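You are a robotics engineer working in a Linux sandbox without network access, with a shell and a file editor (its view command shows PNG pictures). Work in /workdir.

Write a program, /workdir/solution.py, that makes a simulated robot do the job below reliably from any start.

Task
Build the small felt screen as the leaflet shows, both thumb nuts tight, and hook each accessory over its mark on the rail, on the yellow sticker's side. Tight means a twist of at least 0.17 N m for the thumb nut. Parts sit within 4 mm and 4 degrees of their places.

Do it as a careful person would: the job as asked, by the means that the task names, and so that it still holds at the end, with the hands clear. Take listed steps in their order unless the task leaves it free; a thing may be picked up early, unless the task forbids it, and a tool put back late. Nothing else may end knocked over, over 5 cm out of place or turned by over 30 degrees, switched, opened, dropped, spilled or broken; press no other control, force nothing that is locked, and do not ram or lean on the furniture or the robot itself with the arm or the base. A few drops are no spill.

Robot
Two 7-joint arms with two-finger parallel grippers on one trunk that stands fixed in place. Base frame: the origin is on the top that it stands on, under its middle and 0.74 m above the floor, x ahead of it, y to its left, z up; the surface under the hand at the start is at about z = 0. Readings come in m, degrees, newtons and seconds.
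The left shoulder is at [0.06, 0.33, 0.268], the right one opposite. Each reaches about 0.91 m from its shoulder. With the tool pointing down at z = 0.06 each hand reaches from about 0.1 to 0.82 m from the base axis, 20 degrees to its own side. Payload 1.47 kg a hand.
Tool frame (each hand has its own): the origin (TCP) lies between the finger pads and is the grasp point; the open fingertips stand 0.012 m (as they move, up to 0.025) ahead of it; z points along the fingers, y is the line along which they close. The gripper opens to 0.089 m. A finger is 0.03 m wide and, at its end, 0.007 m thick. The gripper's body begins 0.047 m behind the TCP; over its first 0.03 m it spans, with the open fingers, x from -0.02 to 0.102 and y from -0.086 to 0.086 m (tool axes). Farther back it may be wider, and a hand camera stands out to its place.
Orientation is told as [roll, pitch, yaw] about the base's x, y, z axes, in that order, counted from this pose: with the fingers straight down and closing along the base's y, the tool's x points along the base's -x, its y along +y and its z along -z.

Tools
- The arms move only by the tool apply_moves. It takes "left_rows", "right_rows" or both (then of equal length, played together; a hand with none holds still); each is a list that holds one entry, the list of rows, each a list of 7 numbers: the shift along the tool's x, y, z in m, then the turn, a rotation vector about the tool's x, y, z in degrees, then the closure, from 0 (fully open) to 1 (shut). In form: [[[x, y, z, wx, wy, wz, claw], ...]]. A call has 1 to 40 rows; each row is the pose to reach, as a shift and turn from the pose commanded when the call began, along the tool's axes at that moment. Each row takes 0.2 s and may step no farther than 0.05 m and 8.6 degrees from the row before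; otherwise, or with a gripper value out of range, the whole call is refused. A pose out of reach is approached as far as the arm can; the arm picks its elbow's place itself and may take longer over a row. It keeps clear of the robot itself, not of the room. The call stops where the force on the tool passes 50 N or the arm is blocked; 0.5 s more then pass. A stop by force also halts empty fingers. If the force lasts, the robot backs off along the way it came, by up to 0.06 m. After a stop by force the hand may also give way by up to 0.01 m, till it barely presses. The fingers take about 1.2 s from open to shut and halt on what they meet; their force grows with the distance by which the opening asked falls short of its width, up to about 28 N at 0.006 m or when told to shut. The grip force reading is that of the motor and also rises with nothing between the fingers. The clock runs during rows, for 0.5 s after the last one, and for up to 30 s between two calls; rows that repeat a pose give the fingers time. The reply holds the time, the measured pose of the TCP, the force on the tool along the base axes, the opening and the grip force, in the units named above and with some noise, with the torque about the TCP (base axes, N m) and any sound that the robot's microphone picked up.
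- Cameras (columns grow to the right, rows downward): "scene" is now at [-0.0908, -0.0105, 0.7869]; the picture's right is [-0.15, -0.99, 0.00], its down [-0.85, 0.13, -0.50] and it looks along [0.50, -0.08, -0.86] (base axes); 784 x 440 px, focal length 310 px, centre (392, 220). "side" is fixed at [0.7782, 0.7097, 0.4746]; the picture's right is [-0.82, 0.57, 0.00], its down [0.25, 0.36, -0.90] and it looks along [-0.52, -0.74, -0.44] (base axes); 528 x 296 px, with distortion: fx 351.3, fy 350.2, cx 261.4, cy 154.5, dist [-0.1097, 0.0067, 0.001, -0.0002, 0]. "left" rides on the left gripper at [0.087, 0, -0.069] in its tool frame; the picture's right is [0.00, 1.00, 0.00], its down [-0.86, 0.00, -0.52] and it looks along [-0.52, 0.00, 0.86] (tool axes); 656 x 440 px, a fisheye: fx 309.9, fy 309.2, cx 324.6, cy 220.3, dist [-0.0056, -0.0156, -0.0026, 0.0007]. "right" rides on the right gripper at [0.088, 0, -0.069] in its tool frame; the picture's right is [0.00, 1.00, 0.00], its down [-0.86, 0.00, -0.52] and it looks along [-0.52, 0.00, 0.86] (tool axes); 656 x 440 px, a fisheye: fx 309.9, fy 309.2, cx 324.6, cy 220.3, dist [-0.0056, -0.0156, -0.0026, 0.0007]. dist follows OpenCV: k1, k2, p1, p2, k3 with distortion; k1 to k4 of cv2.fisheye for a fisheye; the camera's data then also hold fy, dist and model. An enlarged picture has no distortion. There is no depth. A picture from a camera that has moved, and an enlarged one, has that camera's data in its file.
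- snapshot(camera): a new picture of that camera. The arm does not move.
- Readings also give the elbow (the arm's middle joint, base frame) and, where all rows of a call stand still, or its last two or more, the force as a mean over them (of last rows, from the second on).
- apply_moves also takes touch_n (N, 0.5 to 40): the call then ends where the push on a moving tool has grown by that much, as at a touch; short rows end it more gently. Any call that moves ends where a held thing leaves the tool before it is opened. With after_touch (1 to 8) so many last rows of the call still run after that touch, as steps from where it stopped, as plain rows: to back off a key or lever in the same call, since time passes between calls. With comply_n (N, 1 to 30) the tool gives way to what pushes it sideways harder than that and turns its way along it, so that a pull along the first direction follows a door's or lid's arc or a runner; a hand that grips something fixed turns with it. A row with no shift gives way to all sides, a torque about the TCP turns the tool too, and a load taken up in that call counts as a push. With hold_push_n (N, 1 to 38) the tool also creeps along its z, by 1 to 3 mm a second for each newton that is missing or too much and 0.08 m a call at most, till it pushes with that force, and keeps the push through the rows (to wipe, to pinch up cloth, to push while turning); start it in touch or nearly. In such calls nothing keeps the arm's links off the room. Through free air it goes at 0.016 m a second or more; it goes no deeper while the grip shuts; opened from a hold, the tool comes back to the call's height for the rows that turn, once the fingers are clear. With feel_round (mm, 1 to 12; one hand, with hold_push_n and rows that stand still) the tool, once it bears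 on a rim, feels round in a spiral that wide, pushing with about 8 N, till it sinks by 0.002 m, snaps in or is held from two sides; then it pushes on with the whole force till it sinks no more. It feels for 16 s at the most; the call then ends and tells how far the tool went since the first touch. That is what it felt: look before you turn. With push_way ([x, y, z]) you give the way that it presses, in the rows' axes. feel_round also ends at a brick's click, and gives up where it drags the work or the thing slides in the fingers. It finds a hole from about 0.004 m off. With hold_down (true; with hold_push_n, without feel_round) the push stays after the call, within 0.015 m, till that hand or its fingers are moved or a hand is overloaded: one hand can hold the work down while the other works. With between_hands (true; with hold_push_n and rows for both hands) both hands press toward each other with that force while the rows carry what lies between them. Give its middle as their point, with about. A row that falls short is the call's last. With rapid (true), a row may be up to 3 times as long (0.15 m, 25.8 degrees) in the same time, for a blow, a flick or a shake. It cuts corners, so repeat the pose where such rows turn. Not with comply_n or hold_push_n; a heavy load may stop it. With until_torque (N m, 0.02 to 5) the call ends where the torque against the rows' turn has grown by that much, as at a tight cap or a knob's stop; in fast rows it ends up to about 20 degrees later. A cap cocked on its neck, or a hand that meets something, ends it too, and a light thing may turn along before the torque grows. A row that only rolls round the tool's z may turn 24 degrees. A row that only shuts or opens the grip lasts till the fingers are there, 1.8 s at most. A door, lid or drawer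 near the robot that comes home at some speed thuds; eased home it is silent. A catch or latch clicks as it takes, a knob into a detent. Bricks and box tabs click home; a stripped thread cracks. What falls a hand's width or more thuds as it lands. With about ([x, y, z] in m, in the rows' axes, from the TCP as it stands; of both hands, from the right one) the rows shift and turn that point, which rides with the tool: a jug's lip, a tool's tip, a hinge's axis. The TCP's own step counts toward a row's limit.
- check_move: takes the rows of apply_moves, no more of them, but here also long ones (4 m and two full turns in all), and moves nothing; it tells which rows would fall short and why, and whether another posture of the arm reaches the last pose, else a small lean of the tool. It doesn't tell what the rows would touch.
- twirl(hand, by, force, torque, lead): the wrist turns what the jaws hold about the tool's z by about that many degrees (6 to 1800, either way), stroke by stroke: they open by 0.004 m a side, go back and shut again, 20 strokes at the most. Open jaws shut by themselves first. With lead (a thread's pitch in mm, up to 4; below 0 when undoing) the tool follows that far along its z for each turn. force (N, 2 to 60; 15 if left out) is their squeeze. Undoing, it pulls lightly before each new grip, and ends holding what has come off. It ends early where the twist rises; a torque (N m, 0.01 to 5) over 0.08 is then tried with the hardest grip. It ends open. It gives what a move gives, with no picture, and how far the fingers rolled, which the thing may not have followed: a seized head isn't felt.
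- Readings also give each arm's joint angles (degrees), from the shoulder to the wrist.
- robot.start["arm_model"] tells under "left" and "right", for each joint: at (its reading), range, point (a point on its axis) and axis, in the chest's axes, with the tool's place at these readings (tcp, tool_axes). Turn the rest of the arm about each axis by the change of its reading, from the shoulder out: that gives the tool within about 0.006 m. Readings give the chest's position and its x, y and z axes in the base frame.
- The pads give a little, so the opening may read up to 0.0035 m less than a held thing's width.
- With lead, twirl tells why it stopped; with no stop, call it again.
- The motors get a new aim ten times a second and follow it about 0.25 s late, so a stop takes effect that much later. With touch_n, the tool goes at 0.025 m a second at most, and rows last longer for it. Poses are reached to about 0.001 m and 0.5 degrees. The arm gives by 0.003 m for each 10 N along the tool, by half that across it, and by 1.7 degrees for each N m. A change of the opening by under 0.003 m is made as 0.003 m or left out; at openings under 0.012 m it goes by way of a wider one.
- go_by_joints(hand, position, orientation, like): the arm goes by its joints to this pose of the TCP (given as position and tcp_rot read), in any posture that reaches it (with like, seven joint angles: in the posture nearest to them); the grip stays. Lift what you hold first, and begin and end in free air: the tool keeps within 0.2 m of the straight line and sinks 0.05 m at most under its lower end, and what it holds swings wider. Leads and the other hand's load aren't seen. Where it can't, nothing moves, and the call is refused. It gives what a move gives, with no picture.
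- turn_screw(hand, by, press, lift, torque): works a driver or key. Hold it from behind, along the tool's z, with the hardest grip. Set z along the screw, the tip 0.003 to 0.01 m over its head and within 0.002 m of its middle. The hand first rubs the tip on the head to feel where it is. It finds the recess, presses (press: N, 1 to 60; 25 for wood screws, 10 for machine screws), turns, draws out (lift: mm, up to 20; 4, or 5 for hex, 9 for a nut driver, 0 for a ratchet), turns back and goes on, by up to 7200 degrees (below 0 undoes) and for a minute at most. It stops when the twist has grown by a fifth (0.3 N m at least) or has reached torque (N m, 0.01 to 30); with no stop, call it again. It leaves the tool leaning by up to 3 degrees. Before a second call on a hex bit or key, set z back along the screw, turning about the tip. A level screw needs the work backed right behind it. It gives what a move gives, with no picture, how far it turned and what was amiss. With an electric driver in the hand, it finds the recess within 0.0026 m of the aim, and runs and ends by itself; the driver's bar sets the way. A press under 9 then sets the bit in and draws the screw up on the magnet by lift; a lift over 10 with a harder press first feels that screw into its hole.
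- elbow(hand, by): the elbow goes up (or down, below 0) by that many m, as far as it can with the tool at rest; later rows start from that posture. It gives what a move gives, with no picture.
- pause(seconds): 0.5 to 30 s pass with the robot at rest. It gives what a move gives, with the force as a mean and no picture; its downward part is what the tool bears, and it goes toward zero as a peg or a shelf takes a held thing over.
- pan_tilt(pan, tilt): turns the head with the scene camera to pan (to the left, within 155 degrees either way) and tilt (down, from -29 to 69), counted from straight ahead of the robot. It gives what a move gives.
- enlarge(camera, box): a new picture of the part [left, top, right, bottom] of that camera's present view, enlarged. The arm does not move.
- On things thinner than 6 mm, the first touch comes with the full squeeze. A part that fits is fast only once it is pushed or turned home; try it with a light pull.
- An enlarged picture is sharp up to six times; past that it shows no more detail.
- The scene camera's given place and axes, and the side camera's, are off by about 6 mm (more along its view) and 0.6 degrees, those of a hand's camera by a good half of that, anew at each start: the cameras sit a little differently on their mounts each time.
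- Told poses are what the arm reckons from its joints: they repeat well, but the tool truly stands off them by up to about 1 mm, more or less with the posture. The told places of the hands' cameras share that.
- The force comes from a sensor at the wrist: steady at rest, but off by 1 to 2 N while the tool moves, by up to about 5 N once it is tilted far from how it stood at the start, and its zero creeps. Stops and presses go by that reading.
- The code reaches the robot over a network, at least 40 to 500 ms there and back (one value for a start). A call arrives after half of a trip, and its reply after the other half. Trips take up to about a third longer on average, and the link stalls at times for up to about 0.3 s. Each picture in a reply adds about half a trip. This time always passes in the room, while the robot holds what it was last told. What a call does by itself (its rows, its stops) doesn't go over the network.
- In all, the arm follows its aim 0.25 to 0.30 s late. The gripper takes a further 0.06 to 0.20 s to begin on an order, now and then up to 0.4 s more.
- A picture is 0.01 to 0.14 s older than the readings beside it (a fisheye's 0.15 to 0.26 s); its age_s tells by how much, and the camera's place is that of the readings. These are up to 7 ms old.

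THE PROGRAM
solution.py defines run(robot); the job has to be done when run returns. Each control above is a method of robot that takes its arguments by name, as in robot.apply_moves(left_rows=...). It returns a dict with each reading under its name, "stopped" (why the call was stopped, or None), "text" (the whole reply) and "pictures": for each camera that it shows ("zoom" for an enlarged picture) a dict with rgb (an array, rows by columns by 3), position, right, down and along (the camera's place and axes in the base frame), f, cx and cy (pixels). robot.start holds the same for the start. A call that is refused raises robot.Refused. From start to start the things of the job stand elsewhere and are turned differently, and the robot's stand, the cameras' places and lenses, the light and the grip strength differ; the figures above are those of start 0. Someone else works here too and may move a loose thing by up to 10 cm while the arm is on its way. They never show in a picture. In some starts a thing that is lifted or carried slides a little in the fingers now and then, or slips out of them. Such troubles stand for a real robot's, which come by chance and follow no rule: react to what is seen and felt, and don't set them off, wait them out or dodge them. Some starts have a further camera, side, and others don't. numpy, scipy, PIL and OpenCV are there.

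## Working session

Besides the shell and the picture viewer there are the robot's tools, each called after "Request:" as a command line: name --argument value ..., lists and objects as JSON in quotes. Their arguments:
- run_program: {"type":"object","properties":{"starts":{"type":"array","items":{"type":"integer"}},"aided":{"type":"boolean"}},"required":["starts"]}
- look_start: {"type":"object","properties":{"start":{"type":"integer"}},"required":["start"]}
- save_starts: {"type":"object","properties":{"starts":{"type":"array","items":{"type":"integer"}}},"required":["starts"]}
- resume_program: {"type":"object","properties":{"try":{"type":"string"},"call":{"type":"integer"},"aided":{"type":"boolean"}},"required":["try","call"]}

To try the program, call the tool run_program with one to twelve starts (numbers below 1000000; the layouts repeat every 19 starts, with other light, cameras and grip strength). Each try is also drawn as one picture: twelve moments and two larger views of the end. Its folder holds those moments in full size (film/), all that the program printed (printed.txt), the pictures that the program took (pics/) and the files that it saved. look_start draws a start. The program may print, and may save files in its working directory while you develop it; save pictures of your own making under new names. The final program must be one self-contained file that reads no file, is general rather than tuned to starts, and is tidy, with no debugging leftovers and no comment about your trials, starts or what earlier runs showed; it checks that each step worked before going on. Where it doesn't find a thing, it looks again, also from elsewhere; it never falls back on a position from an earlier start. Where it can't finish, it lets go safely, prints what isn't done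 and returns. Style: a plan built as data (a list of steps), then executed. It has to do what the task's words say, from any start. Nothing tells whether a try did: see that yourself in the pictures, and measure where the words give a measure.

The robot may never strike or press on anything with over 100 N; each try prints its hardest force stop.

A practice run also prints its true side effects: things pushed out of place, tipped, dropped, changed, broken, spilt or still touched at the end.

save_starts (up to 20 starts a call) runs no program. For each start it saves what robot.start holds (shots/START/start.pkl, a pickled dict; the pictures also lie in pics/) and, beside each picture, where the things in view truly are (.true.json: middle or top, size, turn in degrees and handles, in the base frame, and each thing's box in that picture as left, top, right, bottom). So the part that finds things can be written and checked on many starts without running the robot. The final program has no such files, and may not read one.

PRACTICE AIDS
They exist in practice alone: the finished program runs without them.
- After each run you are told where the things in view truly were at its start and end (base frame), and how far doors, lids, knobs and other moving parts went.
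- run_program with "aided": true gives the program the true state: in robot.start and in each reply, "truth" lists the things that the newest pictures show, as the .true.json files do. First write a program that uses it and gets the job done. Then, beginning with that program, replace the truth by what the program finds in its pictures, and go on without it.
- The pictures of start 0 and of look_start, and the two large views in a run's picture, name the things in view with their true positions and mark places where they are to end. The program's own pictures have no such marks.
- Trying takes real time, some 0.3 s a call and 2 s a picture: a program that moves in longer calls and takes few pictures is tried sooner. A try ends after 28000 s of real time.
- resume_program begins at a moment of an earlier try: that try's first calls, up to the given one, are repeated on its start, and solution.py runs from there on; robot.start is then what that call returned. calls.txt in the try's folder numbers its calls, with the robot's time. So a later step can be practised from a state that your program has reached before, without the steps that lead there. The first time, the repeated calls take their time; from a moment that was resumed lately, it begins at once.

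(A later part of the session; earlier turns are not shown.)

```bash
cd /workdir && ls && wc -l dev/src/*.py && cat dev/build.py
```

```text
dev
pics
runs
shots
solution.py
start0
  106 dev/src/10_geometry.py
  274 dev/src/20_shapes.py
  305 dev/src/30_vision.py
  239 dev/src/40_motion.py
  148 dev/src/45_things.py
  302 dev/src/50_bench.py
  230 dev/src/60_hands.py
  345 dev/src/70_job.py
   29 dev/src/80_run.py
 1978 total
import glob,sys,re
final='--final' in sys.argv
extra=[a for a in sys.argv[1:] if not a.startswith('--')]
src=''.join(open(f).read() for f in sorted(glob.glob('/workdir/dev/src/*.py')))
if final: src=''.join(l for l in src.splitlines(True) if not l.rstrip().endswith('#D'))
else: src+='\n\n'+open('/workdir/dev/debug.py').read()
open('/workdir/dev/lib.py','w').write(src)
for e in extra: src+='\n\n'+open(e).read()
if '--lib' not in sys.argv: open('/workdir/solution.py','w').write(src)
compile(src,'solution.py','exec'); print(len(src.splitlines()),'lines')
```

```bash
cd /workdir && cat dev/src/10_geometry.py dev/src/20_shapes.py
```

```text
"""Builds the small felt screen of the leaflet and hangs its four accessories on the rail.

The parts are found by matching their models to the pictures. The job is the list PLAN; each
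step fetches one part, lines it up with its place by the hand's camera, sets it in by touch and
checks the result. Lengths are in m and angles in degrees, except where a name or a comment says mm.
"""
import collections
import functools
import itertools
from dataclasses import dataclass, replace

import cv2
import numpy as np
from scipy.spatial import ConvexHull, Delaunay
from scipy.spatial.transform import Rotation

MM = 0.001
FULL_OPENING = 0.0888


class Setback(Exception):
    """An attempt did not work out; the step may be tried again."""


class Refusal(Setback):
    """The robot did not accept a call, and nothing moved."""


class Mishap(Setback):
    """A setback that came by chance and says nothing against the way that was chosen."""


# ---------------------------------------------------------------- poses (4 x 4 matrices)

def frame(x=0.0, y=0.0, z=0.0, yaw=0.0, pitch=0.0, roll=0.0):
    pose = np.eye(4)
    pose[:3, :3] = Rotation.from_euler("xyz", [roll, pitch, yaw], degrees=True).as_matrix()
    pose[:3, 3] = x, y, z
    return pose


def nudge(vector):
    """The pose of a shift and a rotation vector in radians."""
    pose = np.eye(4)
    pose[:3, :3] = cv2.Rodrigues(np.asarray(vector[3:6], float))[0]
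    pose[:3, 3] = vector[:3]
    return pose


def as_vector(pose):
    return np.r_[pose[:3, 3], Rotation.from_matrix(pose[:3, :3]).as_rotvec()]


def inverse(pose):
    return np.linalg.inv(pose)


def carry(pose, points):
    return np.asarray(points, float) @ pose[:3, :3].T + pose[:3, 3]


def carry_all(poses, points):
    return points @ poses[:, :3, :3].transpose(0, 2, 1) + poses[:, None, :3, 3]


def shifted(pose, shift):
    moved = pose.copy()
    moved[:3, 3] += shift
    return moved


def raised(pose, height):
    return shifted(pose, [0.0, 0.0, height])


def heading(pose):
    return np.degrees(np.arctan2(pose[1, 0], pose[0, 0]))


def tilt(pose):
    """The angle between the pose's z axis and straight up."""
    return np.degrees(np.arccos(np.clip(pose[2, 2], -1, 1)))


def level(pose, z=0.0):
    """The pose set upright at a height."""
    return frame(*pose[:2, 3], z, heading(pose))


def gap_between(a, b):
    """Distance and angle between two poses."""
    step = as_vector(inverse(a) @ b)
    return np.linalg.norm(step[:3]), np.degrees(np.linalg.norm(step[3:]))


def lengths(vectors):
    return np.linalg.norm(vectors, axis=-1)


def wrap(angle):
    return (angle + 180.0) % 360.0 - 180.0


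FINGERS_DOWN = np.diag([-1.0, 1.0, -1.0, 1.0])


# ---------------------------------------------------------------- models of the parts

class Shape:
    """A rigid thing as boxes and upright cylinders, with the edges and colours that a camera sees.

    The building methods take mm.
    """

    def __init__(self, colour=None):
        self.colour = colour
        self.boxes = np.zeros((0, 2, 3))
        self.drums = []
        self.points = np.zeros((0, 3))
        self.tangents = np.zeros((0, 3))
        self.labels = np.zeros(0, int)
        self.spots, self.marks = [], []
        self.members = [self]

    def add_edges(self, points, tangents, labels=0):
        """Points with the same label belong to one edge."""
        labels = np.broadcast_to(labels, len(points)) + self.labels.max(initial=0) + 1
        self.points = np.vstack([self.points, points])
        self.tangents = np.vstack([self.tangents, np.broadcast_to(tangents, np.shape(points))])
        self.labels = np.r_[self.labels, labels]

    def line(self, start, end):
        start, end = np.array(start, float), np.array(end, float)
        length = np.linalg.norm(end - start)
        count = int(np.clip(length / 3, 3, 36))
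        share = np.linspace(0, 1, 2 * count + 1)[1::2, None] * 0.9 + 0.05
        self.add_edges((start + share * (end - start)) * MM, (end - start) / length, np.arange(count) // 18)

    def rectangle(self, xs, ys, z):
        for x in xs:
            self.line((x, ys[0], z), (x, ys[1], z))
        for y in ys:
            self.line((xs[0], y, z), (xs[1], y, z))

    def circle(self, x, y, z, radius, count=24):
        angle = np.linspace(0, 2 * np.pi, count, endpoint=False)
        ring = np.c_[np.cos(angle), np.sin(angle), 0 * angle]
        self.add_edges((ring * radius + (x, y, z)) * MM, np.cross([0, 0, 1], ring), np.arange(count) * 4 // count)

    def box(self, xs, ys, zs, edges="top bottom sides", inset=0.15):
        """A solid; its edges are drawn in a little because they are rounded."""
        self.boxes = np.vstack([self.boxes, [np.array([xs, ys, zs]).T * MM]])
        xs, ys, zs = ((low + inset, high - inset) for low, high in (xs, ys, zs))
        if "top" in edges:
            self.rectangle(xs, ys, zs[1])
        if "bottom" in edges:
            self.rectangle(xs, ys, zs[0])
        if "sides" in edges:
            for x, y in itertools.product(xs, ys):
                self.line((x, y, zs[0]), (x, y, zs[1]))

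    def drum(self, radius, low, high):
        self.drums.append((0.0, 0.0, low * MM, high * MM, radius * MM))

    def paint(self, colour, xs, ys, zs):
        self.spots += [(colour, np.array(spot) * MM) for spot in itertools.product(xs, ys, zs)]

    def spots_at(self, pose):
        """The colours and places of the spots; marks show only while the top is up."""
        return self.marks + self.spots if tilt(pose) < 40 else self.spots

    def include(self, other, pose):
        """Adds another shape; one with solids may be turned by quarter turns only."""
        self.add_edges(carry(pose, other.points), other.tangents @ pose[:3, :3].T, other.labels)
        self.spots += [(colour, carry(pose, spot)) for colour, spot in other.spots]
        self.boxes = np.vstack([self.boxes, np.sort(carry(pose, other.boxes), axis=1)])
        self.drums += [(*carry(pose, (x, y, low)), carry(pose, (x, y, high))[2], radius)
                       for x, y, low, high, radius in other.drums]
        self.members += other.members

    def solids(self):
        """All solids as boxes."""
        drums = [[(x - r, y - r, low), (x + r, y + r, high)] for x, y, low, high, r in self.drums]
        return np.array([*self.boxes, *drums]).reshape(-1, 2, 3)

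    def corners(self):
        return np.array([c for box in self.solids() for c in itertools.product(*box.T)])

    def middle(self):
        return (self.corners().min(0) + self.corners().max(0)) / 2

    def skin(self):
        """Points all over the solids' faces."""
        grids = []
        for low, high in self.solids():
            ticks = [np.linspace(a, b, int((b - a) / (11 * MM)) + 2) for a, b in zip(low, high)]
            grid = np.array(list(itertools.product(*ticks)))
            grids.append(grid[((grid == low) | (grid == high)).any(1)])
        return np.vstack(grids)

    def hides(self, points, eye, grow=-0.45 * MM):
        """Which of the points this shape covers from the eye; all in the shape's axes."""
        ray = eye - points
        ray[np.abs(ray) < 1e-9] = 1e-9
        hidden = np.zeros(len(points), bool)
        for low, high in self.boxes:
            a, b = (low - grow - points) / ray, (high + grow - points) / ray
            enter, leave = np.minimum(a, b).max(1), np.maximum(a, b).min(1)
            hidden |= (enter < leave) & (leave > 0) & (enter < 1)
        for x, y, low, high, radius in self.drums:
            a, b = (low - grow - points[:, 2]) / ray[:, 2], (high + grow - points[:, 2]) / ray[:, 2]
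            enter, leave = np.maximum(np.minimum(a, b), 0), np.minimum(np.maximum(a, b), 1)
            start, way = points[:, :2] - (x, y), ray[:, :2]
            nearest = np.clip(-(start * way).sum(1) / (way ** 2).sum(1), enter, leave)
            hidden |= (enter < leave) & (lengths(start + nearest[:, None] * way) < radius + grow)
        return hidden

    def edges_from(self, eye):
        """Points, tangents and labels of the edges that show from the eye."""
        points, tangents, labels = [self.points], [self.tangents], [self.labels]
        for x, y, low, high, radius in self.drums:
            distance = np.hypot(eye[0] - x, eye[1] - y)
            for side in (-1, 1) if distance > 3 * radius else ():
                angle = np.arctan2(eye[1] - y, eye[0] - x) + side * np.arccos(radius / distance)
                heights = np.linspace(low, high, 10)[1:-1]
                points.append([(x + radius * np.cos(angle), y + radius * np.sin(angle), z) for z in heights])
                tangents.append([(0, 0, 1)] * len(heights))
                labels.append([labels[-1][-1] + 1] * len(heights))
        points, tangents, labels = np.vstack(points), np.vstack(tangents), np.concatenate(labels)
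        shown = ~self.hides(points, eye)
        return points[shown], tangents[shown], labels[shown]


def span(middle, size):
    return middle - size / 2, middle + size / 2


def foot_shape():
    shape = Shape("dark")
    shape.box(span(0, 350), span(0, 105), (2, 10), "top bottom", 0.25)
    for x in (-150, 150):
        for side in (-1, 1):
            shape.box(span(x + side * 15.25, 4), span(12.5, 28.5), (10, 32), "")
            shape.box(span(x, 34.5), span(12.5 + side * 12.25, 4), (10, 32), "")
        shape.rectangle(span(x, 27.4), span(12.5, 21.1), 31.7)
        shape.rectangle(span(x, 33.9), span(12.5, 27.8), 31.7)
        shape.rectangle(span(x, 34.5), span(12.5, 28.5), 10.1)
    shape.rectangle((-30, 30), (-47.6, -33.3), 10.4)
    shape.paint("yellow", (0, -22, 22), (-40.5,), (10,))
    shape.paint("dark", (-165, 165, -110, 110, -50, 50), (44, -40), (10,))
    return shape


def post_shape():
    shape = Shape()
    for side in (-1, 1):
        shape.box(span(0, 26), span(side * 7.6, 4.8), (0, 155), inset=0.1)
    shape.box(span(0, 14), span(0, 10.4), (0, 155), "")
    for x, z in itertools.product((-6.9, 6.9), (0.1, 154.9)):
        shape.line((x, -5, z), (x, 5, z))
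    shape.drum(3, 155, 177)
    shape.circle(0, 0, 177.9, 2.0, 10)
    shape.paint("edged", (0,), (0,), (150, 20, 85, 52, 118))
    shape.paint("plain", (-9, 9), (-7, 7), (150,))
    return shape


def panel_shape(colour, thickness=9):
    shape = Shape(colour if colour in HUES else None)
    shape.box(span(0, 284), span(0, thickness), (0, 66), inset=0.1)
    shape.paint(colour, (0, -132, 132, -90, 90, -45, 45), (0,), (63, 35))
    return shape


def rail_shape():
    shape = Shape()
    shape.box(span(0, 330), span(0, 20), (0, 14), inset=0.25)
    for x, z in itertools.product((-150, 150), (0, 14)):
        shape.circle(x, 0, z, 4.25, 12)
    for x in (-96, -32, 32, 96):
        shape.rectangle(span(x, 16), span(0, 9), 14.1)
    shape.marks = [("dark", np.array([x, 0, 14]) * MM) for x in (32, -96, 96, -32)]
    shape.paint("edged", (160, -160, 0, 80, -80), (0,), (7,))
    shape.paint("light", (-125, -64, 0, 64, 125), (0,), (14,))
    return shape


def nut_shape():
    shape = Shape("dark")
    shape.drum(7.8, 0, 11)
    shape.drum(12.3, 11, 21.7)
    shape.circle(0, 0, 0.1, 7.8, 20)
    shape.circle(0, 0, 11.2, 12.2, 28)
    shape.circle(0, 0, 21.5, 12.2, 28)
    shape.paint("dark", (0, -6, 6), (0, -6, 6), (21,))
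    return shape


def accessory_shape(colour, width, height, depth, rim):
    """The origin lies under the middle of the hook's gap, and y points to the hook's lip."""
    shape, xs, front = Shape(colour), span(0, width - 2 if rim else width), -13.9 - depth
    shape.box(xs, (-13.5, 13.5), (height - 3, height), "top", 0.2)
    shape.box(xs, (-13.5, -10.5), (0, height - 3), "sides", 0.2)
    shape.box(xs, (10.5, 13.5), (height - 17, height - 3), "bottom sides", 0.2)
    for x in xs:
        shape.line((x * 0.99, -10, height - 2.8), (x * 0.99, 10, height - 2.8))
    if rim:
        shape.box(span(0, width), (front, -13.5), (0, rim), "top bottom")
        shape.rectangle(span(0, width - 4.6), (front + 2.3, -15.8), rim - 0.2)
        for x in span(0, width - 0.8):
            shape.line((x, front + 0.4, 0), (x, front + 0.4, rim))
    else:
        shape.box(span(0, width - 2), (front + 5.5, -13.5), (0, 5.5), "top bottom", 0.2)
        shape.box(xs, (front, front + 5.5), (0, 24.3), inset=0.2)
    across = (4 - width / 2, width / 2 - 4)
    shape.paint(colour, (0,), (0,), (height,))
    shape.paint(colour, across, (front + 4, -18), (rim or 6,))
    shape.paint(colour, across, (9, -9), (height,))
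    shape.paint(colour, across, (front + 4, -15), (4,))
    return shape


def post_holder_shape():
    shape = Shape()
    shape.box(span(0, 60), span(0, 120), (0, 12), "top bottom")
    for y in (-35, 35):
        shape.box(span(0, 40), span(y, 34), (12, 28), "top")
    shape.paint("wood", (0,), (0,), (12,))
    shape.paint("wood", (-25, 25), (-54, 54, 0), (12,))
    return shape


def panel_holder_shape():
    shape = Shape()
    shape.box(span(0, 140), span(0, 80), (0, 12), "bottom")
    for y in (-33, -15, 15, 33):
        shape.box(span(0, 140), span(y, 8), (12, 28), "")
    return shape


def leaflet_shape():
    """The leaning sheet with its printed frames, on the steps of a solid wedge; y runs to its back."""
    shape, sheet = Shape(), Shape()
    sheet.rectangle((10, 192), (18, 75), 0)
    sheet.rectangle((-197, 0, 197), (10, 275), 0)
    sheet.rectangle((-197, 197), (98, 187), 0)
    for colour, x in (("green", 120), ("red", 52), ("yellow", 86), ("purple", 155)):
        sheet.paint(colour, (x,), (42,), (0,))
    sheet.paint("dark", (22, 180), (28,), (0,))
    sheet.paint("light", (-180, -20), (30, 80), (0,))
    shape.include(sheet, frame(0, -97.5 * MM, 0, roll=62))
    for low in range(0, 265, 22):
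        shape.box(span(0, 420), (-96.5 + (low + 22) * 0.53, 96.5), (low, low + 22), "")
    return shape


def fingertip_reach(opening):
    """How far the fingertips stand ahead of the TCP."""
    return np.sqrt(0.055 ** 2 - (opening / 2 - 0.009) ** 2) - 0.0298


@functools.lru_cache(None)
def gripper_shape(opening, camera=True):
    """The gripper in the tool's axes."""
    shape, tip, inner = Shape(), fingertip_reach(opening) / MM, opening / 2 / MM
    for side in (-1, 1):
        for half, ys, zs in ((16, (0, 7), (tip - 42, tip)), (10, (7, 13), (tip - 42, tip - 10)),
                             (16, (4, 18), (tip - 70, tip - 40)), (8, (18, 50 - inner / 6), (-85, tip - 50))):
            shape.box((-half, half), sorted(side * (inner + y) for y in ys), zs, "")
    shape.box((-26, 32), (-52, 52), (-85, -47), "")
    shape.box((-37, 37), (-52, 52), (-160, -85), "")
    shape.box((-57, -37), (-20, 20), (-122, -81), "")
    if camera:
        shape.box((37, 80), (-6, 6), (-128, -88), "")
        shape.box((77, 113), (-13, 13), (-101, -65), "")
    return shape
```

```bash
cd /workdir && cat dev/src/30_vision.py
```

```text
# ---------------------------------------------------------------- pictures and model matching

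HUES = {"red": (0, 16), "wood": (32, 14), "yellow": (47, 16), "green": (140, 30),
        "blue": (212, 18), "purple": (266, 22)}


def ramp(values, low, high):
    return np.clip((values - low) / (high - low), 0, 1)


class View:
    """A camera at a pose; covers() lists the (shape, pose) of all that may stand in its way."""

    def __init__(self, data, eye, covers=list):
        self.size = np.array(np.shape(data["rgb"])[1::-1])
        self.eye = eye
        self.covers = covers
        self.focal = np.array([data["f"], data.get("fy", data["f"])], float)
        self.centre = np.array([data["cx"], data["cy"]], float) - 0.5
        self.fisheye = np.array(data["dist"]) if data.get("model") == "fisheye" else None

    def project(self, points):
        local = (points - self.eye[:3, 3]) @ self.eye[:3, :3]
        if self.fisheye is None:
            return local[..., :2] / np.maximum(local[..., 2:], 1e-3) * self.focal + self.centre
        radius = lengths(local[..., :2]) + 1e-12
        angle = np.arctan2(radius, local[..., 2])
        bent = angle * np.polyval([*self.fisheye[::-1], 1], angle ** 2)
        return local[..., :2] * (bent / radius)[..., None] * self.focal + self.centre

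    def inside(self, pixels, margin=0.0):
        return ((pixels > margin) & (pixels < self.size - 1 - margin)).all(-1)

    def shows(self, points, own, margin=2.0):
        """Which points lie in the picture with nothing in front of them but their own shape."""
        shown = self.inside(self.project(points), margin)
        for shape, pose in self.covers():
            if shape not in own.members and shown.any():
                back = inverse(pose)
                shown[shown] = ~shape.hides(carry(back, points[shown]), carry(back, self.eye[:3, 3]), 0.8 * MM)
        return shown

    def pixel_size(self, place):
        return np.linalg.norm(place - self.eye[:3, 3]) / self.focal[0]


class Picture(View):
    def __init__(self, data, eye, covers=list):
        super().__init__(data, eye, covers)
        self.rgb = np.asarray(data["rgb"], np.float32)
        self.white = self.table_colour()
        self.tones = cv2.GaussianBlur(100 * np.sqrt(self.rgb / self.white + 0.02), (0, 0), 0.9)
        self.tints = {}

    def table_colour(self):
        pixels = self.rgb[::4, ::4].reshape(-1, 3) + 1
        level = pixels.mean(1)
        light = pixels[level >= 0.72 * np.percentile(level, 90)]
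        return np.median(light, axis=0)

    @staticmethod
    def sample(image, pixels):
        pixels = np.clip(pixels, -9, 9999).astype(np.float32)
        return cv2.remap(image, pixels[..., 0], pixels[..., 1], cv2.INTER_LINEAR)

    def tint(self, colour):
        """How well each pixel goes with the colour, from 0 to 1."""
        if colour == "edged" and colour not in self.tints:
            plain = self.edge_layers(1).max(0) < 0.4
            table = self.eye[2, 3] / max(-self.eye[2, 2], 0.5) / self.focal[0]
            self.tints[colour] = ramp(cv2.distanceTransform(np.uint8(plain), cv2.DIST_L2, 3) * table, 20 * MM, 12 * MM)
        if colour not in self.tints:
            balanced = cv2.GaussianBlur((self.rgb / self.white).astype(np.float32), (0, 0), 1.0)
            hue, strength, level = cv2.split(cv2.cvtColor(balanced, cv2.COLOR_RGB2HSV))
            plain = ramp(strength * np.minimum(level / 0.3, 1), 0.4, 0.25)
            if colour in HUES:
                middle, width = HUES[colour]
                least = {"yellow": 0.45, "wood": 0.2}.get(colour, 0.22)
                match = ramp(np.abs(wrap(hue - middle)), 1.5 * width, 0.8 * width)
                match *= ramp(strength, least, least + 0.12) * ramp(level, 0.08, 0.16)
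            else:
                match = plain * {"dark": ramp(level, 0.68, 0.52), "light": ramp(level, 0.45, 0.7),
                                 "grey": ramp(level, 0.9, 0.72) * ramp(level, 0.1, 0.2),
                                 "plain": ramp(level, 0.2, 0.35)}[colour]
            self.tints[colour] = match.astype(np.float32)
        return self.tints[colour]

    def look_up(self, image, pixels, *layer):
        """The image's values at the pixels, and a half for those outside."""
        cells = np.clip(np.rint(pixels), 0, self.size - 1).astype(int)
        return np.where(self.inside(pixels), image[(*layer, cells[..., 1], cells[..., 0])], 0.5)

    def colour_at(self, colour, points):
        return self.look_up(self.tint(colour), self.project(points))

    def edge_layers(self, slack):
        """For eight directions, how clearly an edge runs that way within slack pixels."""
        across, down = (cv2.Sobel(self.tones, cv2.CV_32F, *way) / 8 for way in ((1, 0), (0, 1)))
        noise = max(np.percentile(lengths(across), 40), 0.25)
        disc = cv2.getStructuringElement(cv2.MORPH_ELLIPSE, (2 * int(slack) + 1,) * 2)
        layers = []
        for angle in np.arange(8) * np.pi / 8:
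            change = lengths(down * np.cos(angle) - across * np.sin(angle))
            change -= 1.2 * lengths(across * np.cos(angle) + down * np.sin(angle))
            layer = cv2.dilate(np.sqrt(ramp(change, 1.5 * noise, 5 * noise + 4)), disc)
            layers.append(cv2.GaussianBlur(layer, (0, 0), 0.4 * slack + 0.3))
        return np.array(layers)

    def match_edges(self, shape, pose, reach):
        """Looks for the shape's edges within reach of where the pose puts them.

        Gives for each edge point in view its place, how far the picture's edge lies off (m),
        how that distance changes as the point moves, how distinct the edge is (0 for none), and
        how many points share its edge.
        """
        points, tangents, labels = shape.edges_from(carry(inverse(pose), self.eye[:3, 3]))
        points, tangents = carry(pose, points), tangents @ pose[:3, :3].T
        shown = self.shows(points, shape, 5)
        points, tangents, labels = points[shown], tangents[shown], labels[shown]
        if not len(points):
            return points, np.zeros(0), points, np.zeros(0), labels
        pixels = self.project(points)
        slopes = np.stack([self.project(points + step) - pixels for step in np.eye(3) * 1e-5], -1) / 1e-5
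        along = np.einsum("nij,nj->ni", slopes, tangents)
        along /= lengths(along)[:, None] + 1e-9
        normal = along[:, ::-1] * (1, -1)
        levers = np.einsum("ni,nij->nj", normal, slopes)
        scale = lengths(levers)
        width = max(reach * np.median(scale), 1.5)
        steps = np.arange(-np.ceil(width) - 2, np.ceil(width) + 2.1, 0.5)
        line = pixels[:, None] + steps[:, None] * normal[:, None]
        profile = np.mean([self.sample(self.tones, line + k * along[:, None]) for k in (-3, -1.5, 0, 1.5, 3)], 0)
        change, steps = lengths(profile[:, 2:] - profile[:, :-2]), steps[1:-1]
        before, here, after = change[:, :-2], change[:, 1:-1], change[:, 2:]
        steps = steps[1:-1]
        peaks = (here >= before) & (here > after) & (np.abs(steps) <= width) & self.inside(line[:, 2:-2], 2)
        rating = peaks * np.sqrt(here) * np.exp(-0.7 * (steps / width) ** 2)
        best = np.arange(len(points)), rating.argmax(1)
        bend = np.minimum(before[best] - 2 * here[best] + after[best], -1e-6)
        offset = steps[best[1]] + 0.25 * np.clip((before[best] - after[best]) / bend, -2, 2)
        noise = max(np.percentile(change, 30), 0.25)
        distinct = ramp(here[best], 2 * noise, 6 * noise + 1.5) * peaks[best]
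        return points, offset / scale, levers / scale[:, None], distinct, np.bincount(labels)[labels]

    def spill(self, shape, pose):
        """How much of the shape's own colour there is just outside its outline."""
        if not shape.colour:
            return 0.0
        mask = np.zeros(self.size[::-1], np.uint8)
        for pixels in self.project(carry(pose, shape.corners())).reshape(-1, 8, 2):
            cv2.fillConvexPoly(mask, cv2.convexHull(np.clip(pixels, -9999, 9999).astype(np.int32)), 1)
        away = cv2.distanceTransform(1 - mask, cv2.DIST_L2, 3) * self.pixel_size(pose[:3, 3])
        ring = self.tint(shape.colour)[(away > 2.5 * MM) & (away < 8 * MM)]
        return ring.mean() if len(ring) else 0.0

    def edge_agreement(self, shape, pose):
        """How well the picture's edges confirm the shape at this pose, from 0 to 1, and the share
        of the shape's edges that is in view."""
        slack = max(0.5 * MM, 0.8 * self.pixel_size(pose[:3, 3]))
        points, offset, _, distinct, _ = self.match_edges(shape, pose, 2.5 * slack)
        if len(points) < 8:
            return 0.0, 0.0
        return (np.mean(ramp(distinct, 0, 0.5) * (np.abs(offset) < slack)),
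                len(points) / len(shape.edges_from(carry(inverse(pose), self.eye[:3, 3]))[0]))

    def colour_agreement(self, shape, pose):
        colours, spots = zip(*shape.spots_at(pose))
        spots = carry(pose, spots)
        return np.mean([self.colour_at(colours[index], spots[index])
                        for index in np.flatnonzero(self.shows(spots, shape))] or [1.0])


def rate(pictures, shape, pose):
    """The pictures' agreement with the shape's edges, weighted by how much each shows of them."""
    ratings, shares = np.transpose([picture.edge_agreement(shape, pose) for picture in pictures])
    return float(ratings @ shares / max(shares.sum(), 1e-3))


def likeness(pictures, shape, pose):
    """As rate, but the colours count too, and so does it if little of the shape is in view."""
    colour = np.mean([picture.colour_agreement(shape, pose) for picture in pictures])
    in_view = sum(picture.edge_agreement(shape, pose)[1] for picture in pictures)
    return rate(pictures, shape, pose) * (0.5 + 0.5 * colour) * min(1, in_view / 0.3)


def search(picture, shape, guess, distance, angle):
    """The poses that look most like the shape, the best first, among those that lie as the guess
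    does but are shifted over the table by up to distance and turned by up to angle."""
    (colour, spot), *spots = shape.spots_at(guess)
    anchor = carry(guess, spot)
    step = np.clip(distance / 12, 1 * MM, 3.5 * MM)
    ticks = np.arange(-distance, distance + step / 2, step)
    places = anchor + np.stack(np.meshgrid(ticks, ticks, [0.0]), -1).reshape(-1, 3)
    places = places[picture.colour_at(colour, places) > 0.3]
    if distance > 0.05:
        places = places[picture.shows(places, shape) & (places[:, 0] > -0.05)]
    radius = lengths((carry(guess, shape.points) - anchor)[:, :2]).max()
    turns = np.linspace(-angle, angle, 2 * int(np.radians(angle) * radius / step / 1.3) + 1)
    turned = np.array([frame(yaw=turn) @ shifted(guess, -anchor) for turn in turns])
    place, turn = np.indices((len(places), len(turns))).reshape(2, -1)
    misses = np.zeros(len(place))
    for index, (colour, spot) in enumerate(spots):
        misses += 1 - picture.colour_at(colour, places[place] + carry_all(turned, spot[None])[turn, 0])
        keep = misses < 1.2 + 0.3 * index
        place, turn, misses = place[keep], turn[keep], misses[keep]
    if not len(place):
        return
    keep = np.argsort(misses)[:200000]
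    poses, misses = turned[turn[keep]], 0.5 * misses[keep] / len(spots)
    poses[:, :3, 3] += places[place[keep]]
    layers = picture.edge_layers(max(0.7 * step / picture.pixel_size(places.mean(0)), 1))
    for count in (16, 90):
        ratings = rate_edges(picture, layers, shape, poses, count) - misses
        keep = np.argsort(-ratings)[:6000]
        poses, misses, ratings = poses[keep], misses[keep], ratings[keep]
    corners = carry_all(poses, shape.corners()[[0, -1]])
    while ratings.max() > 0:
        yield poses[ratings.argmax()]
        ratings[lengths(corners - corners[ratings.argmax()]).max(1) < 3.5 * step] = 0


def rate_edges(picture, layers, shape, poses, count):
    """How well the picture's edges go with the shape at each of many poses, judged by some points."""
    eyes = np.einsum("nji,nj->ni", poses[:, :3, :3], picture.eye[:3, 3] - poses[:, :3, 3])
    sides, ratings = np.rint(4 * eyes / lengths(eyes)[:, None]) @ (1, 10, 100), np.zeros(len(poses))
    for side in np.unique(sides):
        members = np.flatnonzero(sides == side)
        points, tangents, _ = shape.edges_from(eyes[members].mean(0))
        some = slice(None, None, len(points) // count + 1)
        pixels = picture.project(carry_all(poses[members], points[some]))
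        way = picture.project(carry_all(poses[members], points[some] + 1e-4 * tangents[some])) - pixels
        direction = np.rint(np.arctan2(way[..., 1], way[..., 0]) * 8 / np.pi).astype(int) % 8
        ratings[members] = picture.look_up(layers, pixels, direction).mean(1)
    return ratings


def edge_equations(picture, shape, pose, reach):
    """Edge points with weighted offsets and levers; points far off or faint count for little."""
    points, offset, levers, distinct, company = picture.match_edges(shape, pose, reach)
    spread = max(0.3 * reach, 0.15 * MM, 0.3 * picture.pixel_size(pose[:3, 3]))
    weight = np.sqrt(distinct / (1 + (offset / spread) ** 2) * 2 / np.maximum(company, 3)) / spread
    return points, offset * weight, levers * weight[:, None]


def moment_rows(points, levers, pose):
    """How the offsets change with a small shift and turn of a body, in the axes of its pose."""
    return np.c_[levers @ pose[:3, :3], np.cross(points - pose[:3, 3], levers) @ pose[:3, :3]]


def narrowing(reach):
    """Search widths from reach down to half a millimetre, each used twice."""
    count = max(2, int(np.log(reach / (0.5 * MM)) / np.log(1.6)) + 1)
    return np.repeat(np.geomspace(reach, 0.5 * MM, count), 2)


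def fit(pictures, shape, guess, doubt, reach, pivot=None):
    """The pose near the guess at which the shape's edges lie on those of the pictures.

    doubt tells how far the guess may be off, in mm along and degrees about the axes of the pivot,
    which are the base's axes at the shape's origin unless given.
    """
    pivot = frame(*guess[:3, 3]) if pivot is None else pivot
    inner = inverse(pivot) @ guess
    stiffness = np.diag(1 / np.r_[np.array(doubt[:3]) * MM, np.radians(doubt[3:])])
    moved = pivot
    for width in narrowing(reach):
        rows, wanted = [stiffness], [-stiffness @ as_vector(inverse(pivot) @ moved)]
        for picture in pictures:
            points, offset, levers = edge_equations(picture, shape, moved @ inner, width)
            rows.append(moment_rows(points, levers, moved))
            wanted.append(offset)
        moved = moved @ nudge(np.linalg.lstsq(np.vstack(rows), np.concatenate(wanted), rcond=None)[0])
    return moved @ inner


def fit_mount(pictures, shape, poses):
    """Finds how a hand's camera sits off its told place, from views of one thing on the table
    and the pose that each of them gives for it.

    Each view may also be shifted a little by itself, as the arm's readings are not exact.
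    Gives the camera's correction and the thing's pose.
    """
    doubt = np.r_[[4 * MM] * 3, [0.006] * 3, 0.02, 0.02, 1e-5, 1e-5, 1e-5, 0.1, [0.35 * MM] * 3 * len(poses)]
    state = np.r_[np.zeros(12), np.ravel([(poses[0] - pose)[:3, 3] for pose in poses])]
    told, upright = [picture.eye for picture in pictures], frame(*poses[0][:2, 3])
    state[14::3] -= poses[0][2, 3]
    for width in narrowing(2.5 * MM):
        place = upright @ nudge(state[6:12])
        placed = place @ frame(yaw=heading(poses[0]))
        rows, wanted = [np.diag(1 / doubt)], [-state / doubt]
        for index, picture in enumerate(pictures):
            own = slice(12 + 3 * index, 15 + 3 * index)
            picture.eye = shifted(told[index] @ nudge(state[:6]), state[own])
            points, offset, levers = edge_equations(picture, shape, placed, width)
            block = np.zeros((len(points), len(doubt)))
            block[:, :6] = -moment_rows(points, levers, picture.eye)
            block[:, 6:12] = moment_rows(points, levers, place)
            block[:, own] = -levers
            rows.append(block)
            wanted.append(offset)
        state += np.linalg.lstsq(np.vstack(rows) * doubt, np.concatenate(wanted), rcond=None)[0] * doubt
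    log("mount", show(nudge(state[:6])), "own", state[12:] * 1e3)  #D
    return nudge(state[:6]), placed
```

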